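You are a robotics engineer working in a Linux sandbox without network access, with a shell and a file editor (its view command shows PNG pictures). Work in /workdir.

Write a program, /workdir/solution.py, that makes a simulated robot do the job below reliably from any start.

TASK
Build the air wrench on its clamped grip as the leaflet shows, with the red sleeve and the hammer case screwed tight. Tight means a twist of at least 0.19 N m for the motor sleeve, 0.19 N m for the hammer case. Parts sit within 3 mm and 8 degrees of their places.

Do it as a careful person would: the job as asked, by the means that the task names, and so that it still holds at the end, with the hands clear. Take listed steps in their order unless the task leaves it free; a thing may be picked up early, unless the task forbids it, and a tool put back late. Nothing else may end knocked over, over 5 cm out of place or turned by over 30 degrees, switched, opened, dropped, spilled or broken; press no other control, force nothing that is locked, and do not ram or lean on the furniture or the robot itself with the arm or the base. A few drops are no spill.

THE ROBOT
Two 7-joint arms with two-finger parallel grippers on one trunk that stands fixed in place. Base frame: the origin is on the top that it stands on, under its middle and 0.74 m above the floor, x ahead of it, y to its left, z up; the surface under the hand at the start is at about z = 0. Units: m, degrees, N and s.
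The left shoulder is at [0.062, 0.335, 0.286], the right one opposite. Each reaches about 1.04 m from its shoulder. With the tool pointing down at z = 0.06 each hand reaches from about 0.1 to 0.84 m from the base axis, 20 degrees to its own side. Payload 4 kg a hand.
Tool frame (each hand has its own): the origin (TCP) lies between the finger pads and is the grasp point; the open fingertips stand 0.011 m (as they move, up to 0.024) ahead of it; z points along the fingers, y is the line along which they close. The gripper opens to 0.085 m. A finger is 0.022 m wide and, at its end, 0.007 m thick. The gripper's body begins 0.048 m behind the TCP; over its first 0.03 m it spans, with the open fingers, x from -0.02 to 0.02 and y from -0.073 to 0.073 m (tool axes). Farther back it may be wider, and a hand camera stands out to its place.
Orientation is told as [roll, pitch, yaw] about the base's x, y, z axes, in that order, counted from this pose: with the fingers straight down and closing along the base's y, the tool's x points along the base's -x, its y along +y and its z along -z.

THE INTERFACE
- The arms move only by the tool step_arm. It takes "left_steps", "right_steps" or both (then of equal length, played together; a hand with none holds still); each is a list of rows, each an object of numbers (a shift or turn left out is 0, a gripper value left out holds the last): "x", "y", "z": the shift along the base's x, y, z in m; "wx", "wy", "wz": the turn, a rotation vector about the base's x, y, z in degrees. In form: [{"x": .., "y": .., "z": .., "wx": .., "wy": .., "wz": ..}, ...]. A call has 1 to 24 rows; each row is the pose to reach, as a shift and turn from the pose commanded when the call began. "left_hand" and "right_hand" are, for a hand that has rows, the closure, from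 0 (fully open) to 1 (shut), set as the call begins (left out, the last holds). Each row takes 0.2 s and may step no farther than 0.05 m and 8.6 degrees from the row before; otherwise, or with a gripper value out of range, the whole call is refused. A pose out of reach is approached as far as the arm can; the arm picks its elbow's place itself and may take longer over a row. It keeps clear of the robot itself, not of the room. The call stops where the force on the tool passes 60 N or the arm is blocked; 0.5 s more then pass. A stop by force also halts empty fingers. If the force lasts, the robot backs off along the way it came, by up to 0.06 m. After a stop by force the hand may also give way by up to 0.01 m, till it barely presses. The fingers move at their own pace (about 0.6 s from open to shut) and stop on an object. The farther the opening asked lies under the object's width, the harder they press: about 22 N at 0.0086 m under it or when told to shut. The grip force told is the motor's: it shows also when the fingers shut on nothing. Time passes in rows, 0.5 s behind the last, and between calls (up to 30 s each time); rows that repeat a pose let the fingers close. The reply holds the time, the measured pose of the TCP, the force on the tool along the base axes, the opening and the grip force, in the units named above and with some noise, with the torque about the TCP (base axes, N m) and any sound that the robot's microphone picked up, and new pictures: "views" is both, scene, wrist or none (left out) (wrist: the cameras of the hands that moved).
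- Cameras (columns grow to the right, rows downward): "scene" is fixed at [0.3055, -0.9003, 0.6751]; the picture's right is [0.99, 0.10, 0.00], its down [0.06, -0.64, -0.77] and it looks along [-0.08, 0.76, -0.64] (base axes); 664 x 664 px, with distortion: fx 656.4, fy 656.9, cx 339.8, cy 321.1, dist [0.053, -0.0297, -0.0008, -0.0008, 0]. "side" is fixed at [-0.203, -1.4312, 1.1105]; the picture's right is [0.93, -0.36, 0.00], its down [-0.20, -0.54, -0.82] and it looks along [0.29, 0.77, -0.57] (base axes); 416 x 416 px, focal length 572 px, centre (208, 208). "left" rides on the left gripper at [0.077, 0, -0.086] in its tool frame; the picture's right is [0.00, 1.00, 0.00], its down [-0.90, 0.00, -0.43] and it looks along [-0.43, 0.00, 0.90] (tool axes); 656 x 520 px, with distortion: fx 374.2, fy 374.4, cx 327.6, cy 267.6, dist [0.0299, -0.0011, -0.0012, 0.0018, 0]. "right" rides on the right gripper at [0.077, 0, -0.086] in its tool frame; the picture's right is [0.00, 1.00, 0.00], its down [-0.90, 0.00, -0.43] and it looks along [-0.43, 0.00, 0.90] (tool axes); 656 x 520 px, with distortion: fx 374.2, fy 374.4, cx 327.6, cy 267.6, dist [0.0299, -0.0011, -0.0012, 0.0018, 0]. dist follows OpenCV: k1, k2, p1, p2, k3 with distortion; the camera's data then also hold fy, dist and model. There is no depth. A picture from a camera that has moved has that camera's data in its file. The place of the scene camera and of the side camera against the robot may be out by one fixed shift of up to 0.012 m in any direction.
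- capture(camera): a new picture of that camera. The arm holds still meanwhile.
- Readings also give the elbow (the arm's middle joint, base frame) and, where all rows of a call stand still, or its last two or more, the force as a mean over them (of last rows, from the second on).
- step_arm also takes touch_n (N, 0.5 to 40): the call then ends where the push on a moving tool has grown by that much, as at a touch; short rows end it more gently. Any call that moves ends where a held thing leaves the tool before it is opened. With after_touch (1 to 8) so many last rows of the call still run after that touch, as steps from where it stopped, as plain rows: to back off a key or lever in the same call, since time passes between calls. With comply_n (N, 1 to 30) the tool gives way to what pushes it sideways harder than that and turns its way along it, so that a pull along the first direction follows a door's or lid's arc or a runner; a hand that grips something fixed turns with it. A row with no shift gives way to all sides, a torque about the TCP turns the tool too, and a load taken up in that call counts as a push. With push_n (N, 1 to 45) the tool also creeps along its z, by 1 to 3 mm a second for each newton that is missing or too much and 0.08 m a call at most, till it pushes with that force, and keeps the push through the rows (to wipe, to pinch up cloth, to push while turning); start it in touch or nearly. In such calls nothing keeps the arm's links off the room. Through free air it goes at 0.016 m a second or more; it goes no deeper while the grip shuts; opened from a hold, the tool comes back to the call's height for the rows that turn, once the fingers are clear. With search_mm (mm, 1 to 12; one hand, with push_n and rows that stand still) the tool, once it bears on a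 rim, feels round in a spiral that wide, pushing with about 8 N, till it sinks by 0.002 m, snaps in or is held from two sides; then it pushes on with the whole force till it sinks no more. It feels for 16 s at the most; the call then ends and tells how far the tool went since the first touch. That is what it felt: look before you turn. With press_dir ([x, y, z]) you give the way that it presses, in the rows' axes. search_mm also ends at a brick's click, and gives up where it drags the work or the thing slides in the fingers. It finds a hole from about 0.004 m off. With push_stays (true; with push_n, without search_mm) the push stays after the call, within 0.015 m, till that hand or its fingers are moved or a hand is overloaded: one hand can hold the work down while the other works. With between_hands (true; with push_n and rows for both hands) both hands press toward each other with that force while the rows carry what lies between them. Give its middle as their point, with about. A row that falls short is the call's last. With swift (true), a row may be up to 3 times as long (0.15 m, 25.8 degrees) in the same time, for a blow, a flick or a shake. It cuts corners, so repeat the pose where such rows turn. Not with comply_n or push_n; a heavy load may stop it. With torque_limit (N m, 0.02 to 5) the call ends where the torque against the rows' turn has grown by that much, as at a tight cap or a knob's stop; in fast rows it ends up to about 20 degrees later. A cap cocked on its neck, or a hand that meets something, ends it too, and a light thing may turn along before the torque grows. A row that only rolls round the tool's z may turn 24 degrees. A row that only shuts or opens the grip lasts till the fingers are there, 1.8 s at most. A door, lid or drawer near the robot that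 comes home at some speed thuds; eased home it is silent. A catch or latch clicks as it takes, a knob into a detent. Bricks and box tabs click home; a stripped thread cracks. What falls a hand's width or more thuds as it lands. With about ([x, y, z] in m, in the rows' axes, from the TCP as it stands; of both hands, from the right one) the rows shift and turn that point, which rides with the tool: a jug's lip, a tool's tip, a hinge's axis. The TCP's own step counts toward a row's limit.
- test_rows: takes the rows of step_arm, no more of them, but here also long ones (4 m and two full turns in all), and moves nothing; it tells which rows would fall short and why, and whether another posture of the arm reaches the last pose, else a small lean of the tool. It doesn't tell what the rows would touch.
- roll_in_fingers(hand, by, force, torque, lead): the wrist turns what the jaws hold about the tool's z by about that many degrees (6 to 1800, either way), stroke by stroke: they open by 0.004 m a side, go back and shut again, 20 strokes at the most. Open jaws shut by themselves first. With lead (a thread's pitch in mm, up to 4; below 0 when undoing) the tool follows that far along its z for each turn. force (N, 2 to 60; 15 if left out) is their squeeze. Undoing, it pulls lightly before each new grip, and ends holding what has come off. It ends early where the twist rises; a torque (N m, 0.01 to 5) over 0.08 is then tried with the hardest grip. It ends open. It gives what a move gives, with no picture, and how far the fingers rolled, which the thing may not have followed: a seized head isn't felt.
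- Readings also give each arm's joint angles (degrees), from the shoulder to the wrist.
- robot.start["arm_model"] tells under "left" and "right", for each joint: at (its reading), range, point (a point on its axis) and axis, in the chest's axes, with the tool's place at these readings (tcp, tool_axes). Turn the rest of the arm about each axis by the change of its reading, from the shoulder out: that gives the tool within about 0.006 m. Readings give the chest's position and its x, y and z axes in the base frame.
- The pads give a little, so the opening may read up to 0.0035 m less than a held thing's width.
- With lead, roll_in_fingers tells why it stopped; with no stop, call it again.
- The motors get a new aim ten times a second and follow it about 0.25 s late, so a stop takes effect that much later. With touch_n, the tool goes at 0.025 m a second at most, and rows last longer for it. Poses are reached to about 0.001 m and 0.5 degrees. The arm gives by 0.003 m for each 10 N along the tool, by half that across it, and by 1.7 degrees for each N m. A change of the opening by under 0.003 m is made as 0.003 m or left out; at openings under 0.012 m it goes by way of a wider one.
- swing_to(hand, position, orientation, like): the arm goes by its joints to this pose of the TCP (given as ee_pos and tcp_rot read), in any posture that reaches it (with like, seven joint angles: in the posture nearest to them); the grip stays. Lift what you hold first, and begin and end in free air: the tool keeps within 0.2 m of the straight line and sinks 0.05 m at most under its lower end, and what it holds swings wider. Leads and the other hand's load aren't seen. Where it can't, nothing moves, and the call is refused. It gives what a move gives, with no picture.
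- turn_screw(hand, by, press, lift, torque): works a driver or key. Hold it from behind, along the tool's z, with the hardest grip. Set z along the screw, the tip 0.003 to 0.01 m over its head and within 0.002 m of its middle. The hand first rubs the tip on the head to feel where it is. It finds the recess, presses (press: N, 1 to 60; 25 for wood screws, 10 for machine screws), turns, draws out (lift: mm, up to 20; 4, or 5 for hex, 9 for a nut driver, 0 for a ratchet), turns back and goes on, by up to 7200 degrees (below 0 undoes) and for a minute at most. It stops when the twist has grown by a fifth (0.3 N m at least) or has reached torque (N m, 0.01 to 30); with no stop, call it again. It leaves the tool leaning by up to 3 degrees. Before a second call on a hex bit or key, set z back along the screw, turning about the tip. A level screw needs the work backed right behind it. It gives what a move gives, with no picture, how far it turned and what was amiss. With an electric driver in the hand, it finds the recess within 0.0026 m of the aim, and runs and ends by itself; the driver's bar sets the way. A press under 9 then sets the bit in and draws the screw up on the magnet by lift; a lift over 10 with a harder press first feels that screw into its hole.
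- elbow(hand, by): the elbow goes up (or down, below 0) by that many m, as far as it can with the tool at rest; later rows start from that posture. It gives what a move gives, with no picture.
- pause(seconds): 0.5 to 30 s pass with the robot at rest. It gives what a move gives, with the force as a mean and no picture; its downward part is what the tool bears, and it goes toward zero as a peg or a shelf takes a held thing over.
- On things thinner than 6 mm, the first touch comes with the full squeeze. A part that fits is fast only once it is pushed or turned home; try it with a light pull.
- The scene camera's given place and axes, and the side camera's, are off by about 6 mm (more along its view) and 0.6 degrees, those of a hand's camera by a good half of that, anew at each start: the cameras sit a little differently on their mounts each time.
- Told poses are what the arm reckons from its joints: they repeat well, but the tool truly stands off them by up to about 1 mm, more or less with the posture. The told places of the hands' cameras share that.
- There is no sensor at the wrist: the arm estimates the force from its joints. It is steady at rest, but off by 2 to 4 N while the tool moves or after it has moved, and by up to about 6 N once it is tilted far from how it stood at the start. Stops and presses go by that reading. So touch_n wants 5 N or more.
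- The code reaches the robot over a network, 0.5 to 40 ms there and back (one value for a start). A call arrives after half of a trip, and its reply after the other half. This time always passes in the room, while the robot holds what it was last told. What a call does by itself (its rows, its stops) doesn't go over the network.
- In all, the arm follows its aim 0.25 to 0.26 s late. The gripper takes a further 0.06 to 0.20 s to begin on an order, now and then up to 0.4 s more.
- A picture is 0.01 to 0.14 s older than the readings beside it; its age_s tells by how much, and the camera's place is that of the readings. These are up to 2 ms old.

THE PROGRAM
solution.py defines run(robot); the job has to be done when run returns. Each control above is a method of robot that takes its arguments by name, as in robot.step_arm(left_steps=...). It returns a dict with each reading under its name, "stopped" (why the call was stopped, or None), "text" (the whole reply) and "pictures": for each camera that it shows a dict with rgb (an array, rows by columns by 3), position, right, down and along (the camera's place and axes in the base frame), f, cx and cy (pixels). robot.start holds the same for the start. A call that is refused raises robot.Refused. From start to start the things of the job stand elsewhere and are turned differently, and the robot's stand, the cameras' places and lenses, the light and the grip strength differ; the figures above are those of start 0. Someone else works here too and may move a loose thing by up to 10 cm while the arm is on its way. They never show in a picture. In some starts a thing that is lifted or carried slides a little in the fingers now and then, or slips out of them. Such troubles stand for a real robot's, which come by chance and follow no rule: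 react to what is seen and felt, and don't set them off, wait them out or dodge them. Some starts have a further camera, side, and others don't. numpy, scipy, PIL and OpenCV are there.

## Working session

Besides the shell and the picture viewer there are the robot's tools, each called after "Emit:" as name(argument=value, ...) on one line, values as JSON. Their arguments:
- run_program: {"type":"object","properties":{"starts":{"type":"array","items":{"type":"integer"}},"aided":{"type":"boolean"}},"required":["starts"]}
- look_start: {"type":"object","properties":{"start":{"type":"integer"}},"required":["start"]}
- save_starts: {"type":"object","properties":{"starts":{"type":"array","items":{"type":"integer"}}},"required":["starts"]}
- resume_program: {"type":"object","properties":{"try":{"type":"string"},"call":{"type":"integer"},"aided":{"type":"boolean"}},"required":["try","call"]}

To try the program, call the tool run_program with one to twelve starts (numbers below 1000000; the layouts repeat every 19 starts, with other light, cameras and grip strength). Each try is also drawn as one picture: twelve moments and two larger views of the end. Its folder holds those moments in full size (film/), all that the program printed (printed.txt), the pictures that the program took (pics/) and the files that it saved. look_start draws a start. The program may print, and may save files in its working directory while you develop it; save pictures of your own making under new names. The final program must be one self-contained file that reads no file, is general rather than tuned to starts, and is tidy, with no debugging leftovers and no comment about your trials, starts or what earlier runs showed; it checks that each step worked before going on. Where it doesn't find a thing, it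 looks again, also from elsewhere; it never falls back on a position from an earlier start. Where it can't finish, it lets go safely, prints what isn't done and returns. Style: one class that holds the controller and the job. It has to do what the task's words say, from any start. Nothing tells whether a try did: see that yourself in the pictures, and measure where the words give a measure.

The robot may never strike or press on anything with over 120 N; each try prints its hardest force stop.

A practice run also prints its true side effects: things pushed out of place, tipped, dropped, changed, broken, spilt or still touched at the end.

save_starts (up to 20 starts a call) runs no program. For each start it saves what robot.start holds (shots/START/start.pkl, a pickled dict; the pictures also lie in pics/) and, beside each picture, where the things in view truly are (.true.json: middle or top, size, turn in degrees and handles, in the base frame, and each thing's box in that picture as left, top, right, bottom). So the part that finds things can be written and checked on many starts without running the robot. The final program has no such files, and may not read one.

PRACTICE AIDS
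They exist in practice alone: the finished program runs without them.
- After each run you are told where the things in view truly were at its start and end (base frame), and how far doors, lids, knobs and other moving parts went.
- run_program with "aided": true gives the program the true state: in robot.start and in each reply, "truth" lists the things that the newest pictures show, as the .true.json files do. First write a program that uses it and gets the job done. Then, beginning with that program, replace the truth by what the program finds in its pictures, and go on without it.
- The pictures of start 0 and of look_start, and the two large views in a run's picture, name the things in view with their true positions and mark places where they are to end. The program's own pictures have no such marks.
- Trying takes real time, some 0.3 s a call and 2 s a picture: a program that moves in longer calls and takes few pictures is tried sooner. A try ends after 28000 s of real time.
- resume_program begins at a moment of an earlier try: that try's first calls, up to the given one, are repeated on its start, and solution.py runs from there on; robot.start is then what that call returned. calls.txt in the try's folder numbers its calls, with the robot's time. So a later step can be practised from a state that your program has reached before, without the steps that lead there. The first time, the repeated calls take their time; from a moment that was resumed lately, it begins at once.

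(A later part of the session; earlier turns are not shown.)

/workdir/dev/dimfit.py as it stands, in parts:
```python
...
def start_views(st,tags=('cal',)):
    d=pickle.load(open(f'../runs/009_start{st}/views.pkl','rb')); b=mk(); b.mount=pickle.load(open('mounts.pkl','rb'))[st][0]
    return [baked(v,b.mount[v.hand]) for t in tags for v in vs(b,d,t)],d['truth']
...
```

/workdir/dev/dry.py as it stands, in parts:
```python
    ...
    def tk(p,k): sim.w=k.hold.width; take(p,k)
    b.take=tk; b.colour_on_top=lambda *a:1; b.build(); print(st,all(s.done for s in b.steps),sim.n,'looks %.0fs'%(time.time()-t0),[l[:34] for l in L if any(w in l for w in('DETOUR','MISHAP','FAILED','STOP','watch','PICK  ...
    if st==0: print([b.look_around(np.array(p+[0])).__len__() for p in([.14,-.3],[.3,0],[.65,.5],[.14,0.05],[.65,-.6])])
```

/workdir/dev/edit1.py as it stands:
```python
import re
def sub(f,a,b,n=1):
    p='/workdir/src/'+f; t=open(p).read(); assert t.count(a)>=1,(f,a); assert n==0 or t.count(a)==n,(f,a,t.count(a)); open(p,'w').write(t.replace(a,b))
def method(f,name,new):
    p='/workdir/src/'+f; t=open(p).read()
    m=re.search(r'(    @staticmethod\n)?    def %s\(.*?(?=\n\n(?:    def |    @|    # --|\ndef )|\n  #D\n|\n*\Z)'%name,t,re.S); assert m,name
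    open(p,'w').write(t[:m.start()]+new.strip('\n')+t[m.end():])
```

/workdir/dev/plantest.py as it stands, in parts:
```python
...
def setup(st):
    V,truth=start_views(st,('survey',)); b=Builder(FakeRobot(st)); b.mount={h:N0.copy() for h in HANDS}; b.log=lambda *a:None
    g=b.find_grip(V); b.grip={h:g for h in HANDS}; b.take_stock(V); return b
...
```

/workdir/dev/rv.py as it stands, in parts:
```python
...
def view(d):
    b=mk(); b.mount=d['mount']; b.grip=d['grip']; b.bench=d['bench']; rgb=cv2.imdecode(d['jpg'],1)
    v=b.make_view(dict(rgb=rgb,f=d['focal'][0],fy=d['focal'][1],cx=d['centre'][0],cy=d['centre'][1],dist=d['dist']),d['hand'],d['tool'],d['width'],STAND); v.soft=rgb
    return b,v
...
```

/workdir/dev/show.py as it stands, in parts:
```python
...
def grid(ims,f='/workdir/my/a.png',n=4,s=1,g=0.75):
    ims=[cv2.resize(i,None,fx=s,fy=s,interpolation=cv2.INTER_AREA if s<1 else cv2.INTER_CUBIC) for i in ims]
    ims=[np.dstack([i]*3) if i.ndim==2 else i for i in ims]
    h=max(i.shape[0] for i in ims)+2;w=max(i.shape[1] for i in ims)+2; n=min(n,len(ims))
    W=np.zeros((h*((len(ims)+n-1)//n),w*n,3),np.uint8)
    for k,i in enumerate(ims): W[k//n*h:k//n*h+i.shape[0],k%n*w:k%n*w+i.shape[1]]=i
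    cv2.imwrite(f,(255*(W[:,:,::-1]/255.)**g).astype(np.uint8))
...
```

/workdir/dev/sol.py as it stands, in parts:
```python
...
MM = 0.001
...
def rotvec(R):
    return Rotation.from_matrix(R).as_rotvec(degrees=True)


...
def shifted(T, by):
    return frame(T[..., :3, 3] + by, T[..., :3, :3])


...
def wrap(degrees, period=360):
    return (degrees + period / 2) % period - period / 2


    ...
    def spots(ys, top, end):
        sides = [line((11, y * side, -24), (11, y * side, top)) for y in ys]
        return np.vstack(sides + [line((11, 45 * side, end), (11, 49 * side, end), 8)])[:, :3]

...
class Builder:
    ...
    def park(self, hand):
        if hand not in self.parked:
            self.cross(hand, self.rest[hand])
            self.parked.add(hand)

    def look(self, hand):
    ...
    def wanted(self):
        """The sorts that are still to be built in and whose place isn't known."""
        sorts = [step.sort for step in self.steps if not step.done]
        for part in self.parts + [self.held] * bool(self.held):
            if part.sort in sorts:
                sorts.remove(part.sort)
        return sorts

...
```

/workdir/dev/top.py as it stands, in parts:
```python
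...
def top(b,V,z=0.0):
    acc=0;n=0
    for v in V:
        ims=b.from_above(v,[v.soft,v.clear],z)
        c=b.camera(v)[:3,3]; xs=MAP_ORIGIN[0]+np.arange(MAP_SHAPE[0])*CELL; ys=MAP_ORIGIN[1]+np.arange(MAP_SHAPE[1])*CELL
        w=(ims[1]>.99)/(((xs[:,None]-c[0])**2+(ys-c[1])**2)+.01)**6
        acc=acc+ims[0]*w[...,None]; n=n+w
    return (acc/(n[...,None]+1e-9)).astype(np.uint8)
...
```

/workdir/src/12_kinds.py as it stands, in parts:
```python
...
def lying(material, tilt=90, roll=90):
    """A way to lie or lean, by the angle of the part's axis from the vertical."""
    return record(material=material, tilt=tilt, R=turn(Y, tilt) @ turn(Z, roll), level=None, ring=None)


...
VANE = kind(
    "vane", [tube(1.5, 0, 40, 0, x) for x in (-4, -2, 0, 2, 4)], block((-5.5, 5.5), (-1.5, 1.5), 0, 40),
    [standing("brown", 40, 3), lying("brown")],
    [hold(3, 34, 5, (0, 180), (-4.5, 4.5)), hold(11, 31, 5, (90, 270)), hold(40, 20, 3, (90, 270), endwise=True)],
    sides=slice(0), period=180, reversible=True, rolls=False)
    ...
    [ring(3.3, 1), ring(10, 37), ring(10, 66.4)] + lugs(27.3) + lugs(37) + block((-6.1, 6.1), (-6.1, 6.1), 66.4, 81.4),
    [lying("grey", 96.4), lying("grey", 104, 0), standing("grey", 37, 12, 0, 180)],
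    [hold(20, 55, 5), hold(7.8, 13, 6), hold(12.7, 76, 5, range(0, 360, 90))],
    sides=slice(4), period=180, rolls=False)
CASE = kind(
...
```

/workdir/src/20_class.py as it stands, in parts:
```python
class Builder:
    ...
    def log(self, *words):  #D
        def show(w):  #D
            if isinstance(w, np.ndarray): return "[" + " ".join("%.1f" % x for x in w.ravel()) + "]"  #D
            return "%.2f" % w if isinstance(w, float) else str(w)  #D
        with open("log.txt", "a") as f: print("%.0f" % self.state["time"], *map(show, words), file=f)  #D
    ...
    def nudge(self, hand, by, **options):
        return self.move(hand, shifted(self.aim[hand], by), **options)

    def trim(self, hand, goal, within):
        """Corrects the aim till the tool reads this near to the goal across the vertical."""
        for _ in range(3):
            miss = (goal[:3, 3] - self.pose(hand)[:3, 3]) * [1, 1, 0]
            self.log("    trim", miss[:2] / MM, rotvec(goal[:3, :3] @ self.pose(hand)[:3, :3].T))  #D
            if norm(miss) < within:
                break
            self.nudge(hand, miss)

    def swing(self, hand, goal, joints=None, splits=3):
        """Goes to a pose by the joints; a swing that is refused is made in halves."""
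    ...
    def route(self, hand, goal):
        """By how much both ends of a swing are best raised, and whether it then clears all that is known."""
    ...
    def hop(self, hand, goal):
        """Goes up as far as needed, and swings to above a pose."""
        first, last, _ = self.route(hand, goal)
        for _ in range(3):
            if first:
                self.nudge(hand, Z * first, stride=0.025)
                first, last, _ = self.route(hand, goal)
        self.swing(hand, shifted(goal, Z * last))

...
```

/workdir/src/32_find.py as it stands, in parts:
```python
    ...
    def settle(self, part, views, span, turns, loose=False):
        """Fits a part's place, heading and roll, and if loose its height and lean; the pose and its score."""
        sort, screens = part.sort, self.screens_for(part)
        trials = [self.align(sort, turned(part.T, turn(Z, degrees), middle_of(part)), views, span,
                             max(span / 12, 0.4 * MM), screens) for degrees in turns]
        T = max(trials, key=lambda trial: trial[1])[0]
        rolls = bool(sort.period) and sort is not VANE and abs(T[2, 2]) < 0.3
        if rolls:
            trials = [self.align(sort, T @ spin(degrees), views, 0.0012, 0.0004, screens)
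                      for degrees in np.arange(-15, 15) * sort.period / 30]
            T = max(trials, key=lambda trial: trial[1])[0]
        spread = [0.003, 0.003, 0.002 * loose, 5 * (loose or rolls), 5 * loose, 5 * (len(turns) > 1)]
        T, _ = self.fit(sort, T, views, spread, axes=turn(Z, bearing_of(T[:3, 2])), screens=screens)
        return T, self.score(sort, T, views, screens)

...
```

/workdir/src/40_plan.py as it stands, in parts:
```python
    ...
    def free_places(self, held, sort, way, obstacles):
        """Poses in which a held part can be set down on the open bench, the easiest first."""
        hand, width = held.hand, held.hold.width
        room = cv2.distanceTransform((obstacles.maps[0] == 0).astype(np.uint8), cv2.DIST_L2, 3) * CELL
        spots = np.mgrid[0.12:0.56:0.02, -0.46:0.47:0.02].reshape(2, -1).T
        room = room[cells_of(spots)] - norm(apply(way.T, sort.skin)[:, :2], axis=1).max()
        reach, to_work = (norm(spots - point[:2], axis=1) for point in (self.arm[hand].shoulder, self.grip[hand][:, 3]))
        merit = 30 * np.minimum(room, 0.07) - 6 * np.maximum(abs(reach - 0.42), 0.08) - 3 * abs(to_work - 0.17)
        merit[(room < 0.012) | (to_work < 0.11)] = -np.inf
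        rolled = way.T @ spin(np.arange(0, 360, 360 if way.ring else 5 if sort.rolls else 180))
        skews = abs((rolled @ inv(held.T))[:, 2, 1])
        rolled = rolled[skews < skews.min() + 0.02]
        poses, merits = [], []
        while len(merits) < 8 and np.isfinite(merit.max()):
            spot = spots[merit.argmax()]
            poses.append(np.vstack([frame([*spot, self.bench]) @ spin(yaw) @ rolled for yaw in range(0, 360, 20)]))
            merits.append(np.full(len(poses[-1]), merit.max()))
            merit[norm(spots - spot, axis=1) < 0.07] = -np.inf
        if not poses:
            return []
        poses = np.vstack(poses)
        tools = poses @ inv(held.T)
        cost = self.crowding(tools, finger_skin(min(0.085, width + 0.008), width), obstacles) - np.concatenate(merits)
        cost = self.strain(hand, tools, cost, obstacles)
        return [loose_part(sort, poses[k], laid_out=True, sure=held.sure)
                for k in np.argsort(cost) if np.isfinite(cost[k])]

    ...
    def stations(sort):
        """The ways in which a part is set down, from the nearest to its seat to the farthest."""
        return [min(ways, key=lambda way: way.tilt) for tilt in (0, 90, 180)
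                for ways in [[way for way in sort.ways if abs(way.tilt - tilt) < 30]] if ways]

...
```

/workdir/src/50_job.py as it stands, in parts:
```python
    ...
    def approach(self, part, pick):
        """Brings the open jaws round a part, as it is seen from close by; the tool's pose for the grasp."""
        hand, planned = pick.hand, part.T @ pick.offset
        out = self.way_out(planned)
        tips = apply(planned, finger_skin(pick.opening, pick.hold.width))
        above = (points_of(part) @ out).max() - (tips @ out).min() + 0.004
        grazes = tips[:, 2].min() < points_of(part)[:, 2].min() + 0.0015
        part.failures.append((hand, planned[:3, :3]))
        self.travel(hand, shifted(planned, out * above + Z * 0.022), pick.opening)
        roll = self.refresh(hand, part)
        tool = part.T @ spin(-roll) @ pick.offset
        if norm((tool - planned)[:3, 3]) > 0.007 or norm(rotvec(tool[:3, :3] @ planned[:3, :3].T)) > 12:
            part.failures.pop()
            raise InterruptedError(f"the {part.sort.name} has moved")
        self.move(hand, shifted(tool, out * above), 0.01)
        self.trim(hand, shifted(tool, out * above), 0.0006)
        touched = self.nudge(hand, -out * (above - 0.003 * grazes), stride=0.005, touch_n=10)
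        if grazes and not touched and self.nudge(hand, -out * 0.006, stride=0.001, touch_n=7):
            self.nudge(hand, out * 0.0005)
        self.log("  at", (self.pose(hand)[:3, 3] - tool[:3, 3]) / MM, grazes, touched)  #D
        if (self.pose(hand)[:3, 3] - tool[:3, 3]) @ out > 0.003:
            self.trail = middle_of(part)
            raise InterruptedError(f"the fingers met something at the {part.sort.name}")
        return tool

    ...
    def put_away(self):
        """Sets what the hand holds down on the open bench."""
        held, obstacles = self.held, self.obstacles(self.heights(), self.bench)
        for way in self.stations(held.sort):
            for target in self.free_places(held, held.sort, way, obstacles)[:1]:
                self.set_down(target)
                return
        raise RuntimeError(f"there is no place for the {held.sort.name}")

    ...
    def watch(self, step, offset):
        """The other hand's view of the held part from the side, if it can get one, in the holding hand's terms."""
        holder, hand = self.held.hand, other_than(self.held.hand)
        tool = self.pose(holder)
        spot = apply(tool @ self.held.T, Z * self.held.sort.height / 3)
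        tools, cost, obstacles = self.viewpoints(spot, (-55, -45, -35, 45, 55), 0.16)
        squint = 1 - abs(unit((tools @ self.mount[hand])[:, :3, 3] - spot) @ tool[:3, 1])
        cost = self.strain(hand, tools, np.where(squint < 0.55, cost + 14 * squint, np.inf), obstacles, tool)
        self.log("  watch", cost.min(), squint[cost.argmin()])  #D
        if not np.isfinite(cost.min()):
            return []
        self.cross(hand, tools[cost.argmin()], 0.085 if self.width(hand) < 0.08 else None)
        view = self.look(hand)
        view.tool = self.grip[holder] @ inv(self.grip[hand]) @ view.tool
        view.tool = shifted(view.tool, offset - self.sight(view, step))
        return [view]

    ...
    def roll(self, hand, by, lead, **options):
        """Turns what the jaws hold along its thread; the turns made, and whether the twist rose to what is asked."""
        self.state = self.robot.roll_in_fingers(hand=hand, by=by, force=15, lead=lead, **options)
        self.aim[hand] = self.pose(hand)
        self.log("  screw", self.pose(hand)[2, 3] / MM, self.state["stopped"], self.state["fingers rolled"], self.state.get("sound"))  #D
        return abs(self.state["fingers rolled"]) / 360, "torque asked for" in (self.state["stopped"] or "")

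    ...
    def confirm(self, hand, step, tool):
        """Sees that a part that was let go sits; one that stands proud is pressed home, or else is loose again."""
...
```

```bash
cd /workdir; cat > dev/t.py <<'E'
from edit1 import *
sub('32_find.py','''bool(sort.period) and sort is not VANE and abs(T[2, 2]) < 0.3''','''bool(sort.period and sort.rolls and abs(T[2, 2]) < 0.3)''')
sub('32_find.py','''for degrees in np.arange(-15, 15) * sort.period / 30]''','''for degrees in wrap(np.arange(30) * sort.period / 30, sort.period)]''')
sub('12_kinds.py','''lying("grey", 96.4), lying("grey", 104, 0), standing''','''lying("grey", 96.4), standing''')
sub('12_kinds.py','''sides=slice(4), period=180, rolls=False)''','''sides=slice(4), period=180)''')
sub('50_job.py','''        if norm((tool - planned)[:3, 3]) > 0.007 or norm(rotvec(tool[:3, :3] @ planned[:3, :3].T)) > 12:
''','''        twist = max(norm(rotvec(tool[:3, :3] @ planned[:3, :3].T)), 0 if pick.target else abs(roll))
        if norm((tool - planned)[:3, 3]) > 0.007 or twist > 14:
''')
sub('50_job.py','''        for way in self.stations(held.sort):
            for target in self.free_places''','''        for way in self.stations(held.sort) + held.sort.leanings:
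            for target in self.free_places''')
sub('40_plan.py','''        rolled = rolled[skews < skews.min() + 0.02]
''','''        rolled = rolled[skews < skews.min() + 0.02][:4]
''')
sub('40_plan.py','''[:4]
''','''
''')
sub('50_job.py',''', self.state.get("sound"))''',''', [v for k, v in self.state.items() if "sound" in k])''')
E
cd dev; python3 t.py; python3 build.py; sed -i "s/'watch','PICK sleeve'/'watch'/" dry.py
(python3 dry.py 2 4 6 8 10 2>&1 | grep -v "^Trying" > t0.txt &) ; python3 dry.py 3 5 7 9 11 | grep -v "^Trying"; sleep 10; cat t0.txt; cat dettest.py
```

```text
3 True 97 looks 14s ["MISHAP the thread doesn't take the", '  DETOUR', '  DETOUR', "MISHAP the thread doesn't take the", '  watch 5.946519347522539 0.118662']
5 True 101 looks 18s ["MISHAP the thread doesn't take the", "MISHAP the thread doesn't take the", '  DETOUR', '  watch 6.004559844254057 0.119002']
7 True 101 looks 15s ["MISHAP the thread doesn't take the", "MISHAP the thread doesn't take the", '  watch 5.842975369366522 0.114018']
9 True 101 looks 16s ["MISHAP the thread doesn't take the", '  DETOUR', '  DETOUR', "MISHAP the thread doesn't take the", '  DETOUR', '  DETOUR', '  DETOUR', '  watch 5.910972475365116 0.119226', '  DETOUR']
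11 True 97 looks 13s ["MISHAP the thread doesn't take the", '  DETOUR', '  DETOUR', "MISHAP the thread doesn't take the", '  DETOUR', '  watch 5.842862246466318 0.114025']
2 True 99 looks 16s ["MISHAP the thread doesn't take the", '  DETOUR', "MISHAP the thread doesn't take the", '  DETOUR', '  watch 5.865037760188672 0.115944', '  DETOUR']
4 True 103 looks 17s ["MISHAP the thread doesn't take the", "MISHAP the thread doesn't take the", '  watch 6.1749528389673385 0.11837']
6 True 103 looks 18s ["MISHAP the thread doesn't take the", "MISHAP the thread doesn't take the", '  watch 6.0664311136028175 0.11885']
8 True 97 looks 15s ["MISHAP the thread doesn't take the", '  DETOUR', '  DETOUR', "MISHAP the thread doesn't take the", '  DETOUR', '  DETOUR', '  watch 5.949612098007232 0.119002']
10 True 101 looks 17s ["MISHAP the thread doesn't take the", '  DETOUR', "MISHAP the thread doesn't take the", '  DETOUR', '  DETOUR', '  watch 6.021936214139995 0.119002']
from top import *
import time
NM={'sealed bearing':'bearing','bronze end plate':'bronze plate','alloy end plate':'alloy plate','vane rotor':'rotor','motor cylinder':'cylinder','hammer cage':'cage','cam bush':'bush','hammer pin':'pin','cam spring':'spring','drive anvil':'anvil','motor sleeve':'sleeve','vane':'vane'}
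if __name__=='__main__':
  ims=[]
  for st in map(int,sys.argv[1:]):
    V,truth=start_views(st,('survey',)); b=mk(); t0=time.time(); b.parts=[]
    g=b.find_grip(V); G=pickle.load(open('mounts.pkl','rb'))[st][1]['left']
    b.map_room(V,g); miss=b.find_parts(V,g,[k for k in KINDS for _ in range(k.count)]); b.map_room(V,g)
    o='%d grip %.1f %.1fs miss %s\n  '%(st,norm(g[:2,3]-G[:2,3])*1e3,time.time()-t0,[k.name for k in miss])
    for k in KINDS:
        o+=' | '+k.name[:4]
        for c in sorted([p for p in b.parts if p.sort is k],key=lambda p:p.score)[:2]:
            p=middle_of(k,c.T); d=min([norm(p[:2]-t['centre'][:2]) for t in truth if NM[t['name']]==k.name]+[9])
            o+=' %d/%d%s'%(c.score*100,c.merit*100,'' if d<.003 else '?' if d>.02 else '(%.0f)'%(d*1e3))
        rest=[c for c in b.found if c.sort is k and not any(overlap(c,p) for p in b.parts)]
        if rest: c=max(rest,key=lambda c:c.score); o+=' x%d/%d'%(c.score*100,c.merit*100)
    print(o)
    im=top(b,V,0.02); im[...,2]=np.maximum(im[...,2],np.clip(b.room*1500,0,200)+(b.room>0)*55)
    for p in b.parts:
        r,c=cells_of(apply(p.T,p.sort.skin)); m=np.zeros(MAP_SHAPE,np.uint8); m[r,c]=1; im[(grown(m,.002)-m)>0]=(255,255,0)
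    ims.append(im[50:420,100:750][::-1,::-1].copy())
  grid(ims,n=3)
```

```bash
cd /workdir/dev; cat > t.py <<'E'
from edit1 import *
sub('20_class.py','''        self.swing(hand, shifted(goal, Z * last))''','''        if not _: self.log("  UNCLEAR", hand, self.aim[hand][:3, 3] / MM, goal[:3, 3] / MM, last)  #D
        self.swing(hand, shifted(goal, Z * last))''')
sub('20_class.py','''        for _ in range(3):
            if first:
                self.nudge(hand, Z * first, stride=0.025)
                first, last, _ = self.route(hand, goal)
''','''        while first and self.aim[hand][2, 3] < 0.55:
            self.nudge(hand, Z * first, stride=0.025)
            first, last, _ = self.route(hand, goal)
''')
E
python3 t.py; python3 build.py; sed -i "s/'DETOUR','MISHAP'/'UNCLEAR','MISHAP'/; s/l\[:34\]/l[:90 if 'UNC' in l else 24]/" dry.py
(python3 dry.py 2 8 10 2>&1 | grep -v "^Trying" > t0.txt &) ; python3 dry.py 3 9 11 | grep -v "^Trying"; sleep 3; cat t0.txt
cat > t.py <<'E'
from plantest import *
ims=[]
for st in (0,3,5,9,10,11):
    b=setup(st); V,_=start_views(st,('survey',)); im=top(b,V,0.0); h=cv2.applyColorMap((np.clip(b.room/0.35,0,1)*255).astype(np.uint8),cv2.COLORMAP_JET)[...,::-1]
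    im=np.where((b.room>0)[...,None],(0.5*im+0.5*h),im).astype(np.uint8); ims.append(im[50:480,80:750][::-1,::-1].copy()); print(st,[k.name for k in b.wanted()])
grid(ims,n=3,s=.8)
E
python3 t.py
```

```text
3 True 97 looks 13s ["MISHAP the thread doesn'", '  UNCLEAR left [343.   109.24 294.  ] [128.21 155.71  68.45] 0.28', '  UNCLEAR left [128.21 155.71 366.84] [343.   186.71 294.  ] 0', "MISHAP the thread doesn'", '  watch 5.94651934752253']
9 True 101 looks 15s ["MISHAP the thread doesn'", '  UNCLEAR left [343.   110.52 294.  ] [135.72 161.18 103.1 ] 0.28', '  UNCLEAR left [135.72 175.78 380.98] [343.    54.12 294.  ] 0', "MISHAP the thread doesn'", '  UNCLEAR left [343.   110.52 294.  ] [135.72 161.18 103.1 ] 0.28', '  UNCLEAR left [135.72 175.78 380.98] [343.    54.12 294.  ] 0', '  watch 5.91097247536511', '  UNCLEAR left [277.91 -16.39 257.9 ] [323. 500. 314.] 0']
11 True 97 looks 13s ["MISHAP the thread doesn'", '  UNCLEAR right [ 343.   -107.71  354.  ] [ 115.73 -148.69  105.98] 0.28', '  UNCLEAR right [ 118.17 -142.    353.63] [343.   -32.45 294.  ] 0.03', "MISHAP the thread doesn'", '  watch 5.84286224646631']
0 []
3 []
5 []
9 []
10 []
11 []
```

View /workdir/my/a.png

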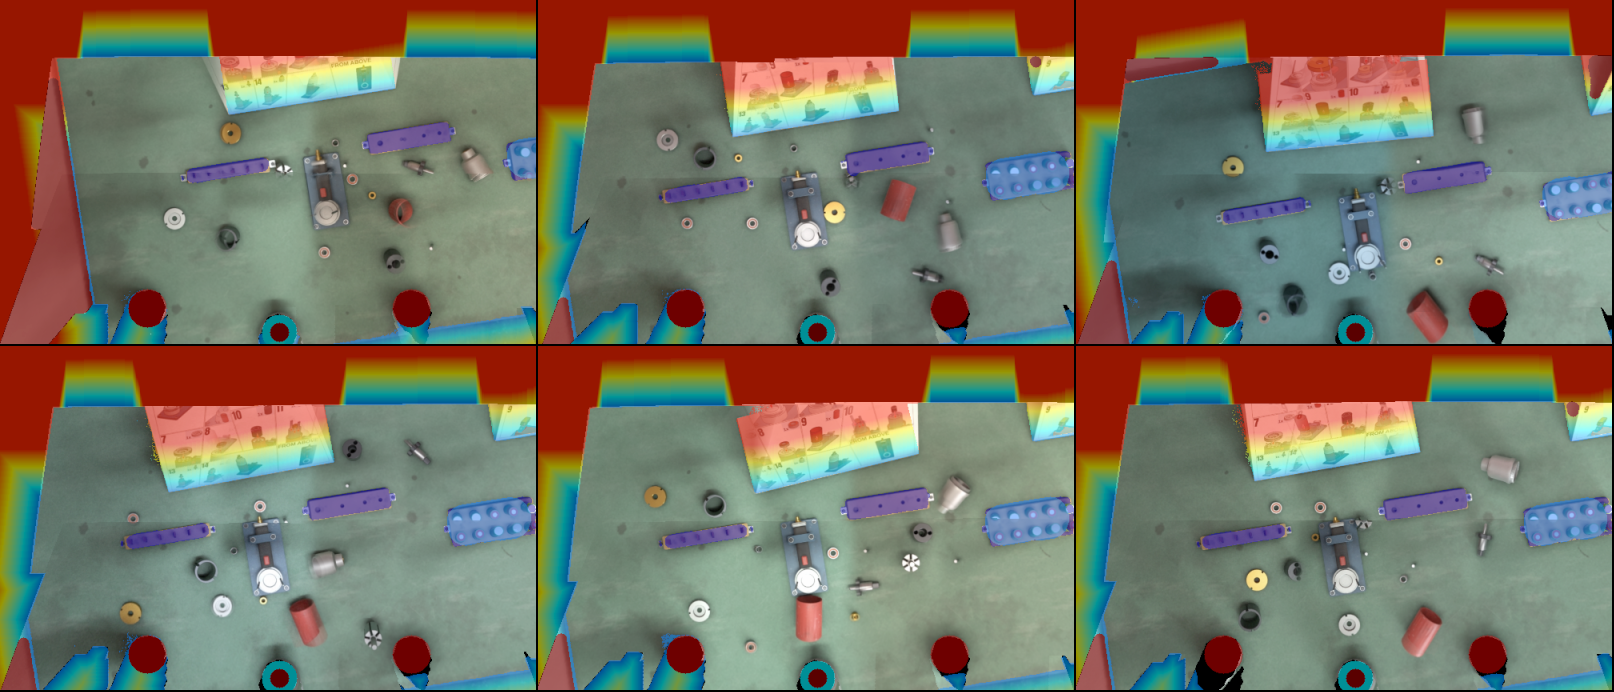

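```bash
cd /workdir/dev; cat > t.py <<'E'
from edit1 import *
sub('40_plan.py','''        merit = 30 * np.minimum(room, 0.07) - 6 * np.maximum(abs(reach - 0.42), 0.08) - 3 * abs(to_work - 0.17)
''','''        merit = (30 * np.minimum(room, 0.07) - 6 * np.maximum(abs(reach - 0.42), 0.08) - 3 * abs(to_work - 0.17)
                 - 10 * np.maximum(0, 0.24 - spots[:, 0]))
''')
sub('50_job.py','''        view = self.look(hand)
        view.tool = self.grip[holder]''','''        view = self.look(hand)
        self.park(hand)
        view.tool = self.grip[holder]''')
E
python3 t.py; python3 build.py run
(python3 dry.py 2 8 10 2>&1 | grep -v "^Trying" > t0.txt &) ; python3 dry.py 3 9 11 | grep -v "^Trying"; sleep 3; cat t0.txt
```

```text
3 True 97 looks 12s ["MISHAP the thread doesn'", "MISHAP the thread doesn'", '  watch 5.94651934752253']
9 True 101 looks 13s ["MISHAP the thread doesn'", "MISHAP the thread doesn'", '  watch 5.91097247536511']
11 True 97 looks 13s ["MISHAP the thread doesn'", "MISHAP the thread doesn'", '  watch 5.89914070093727']
```

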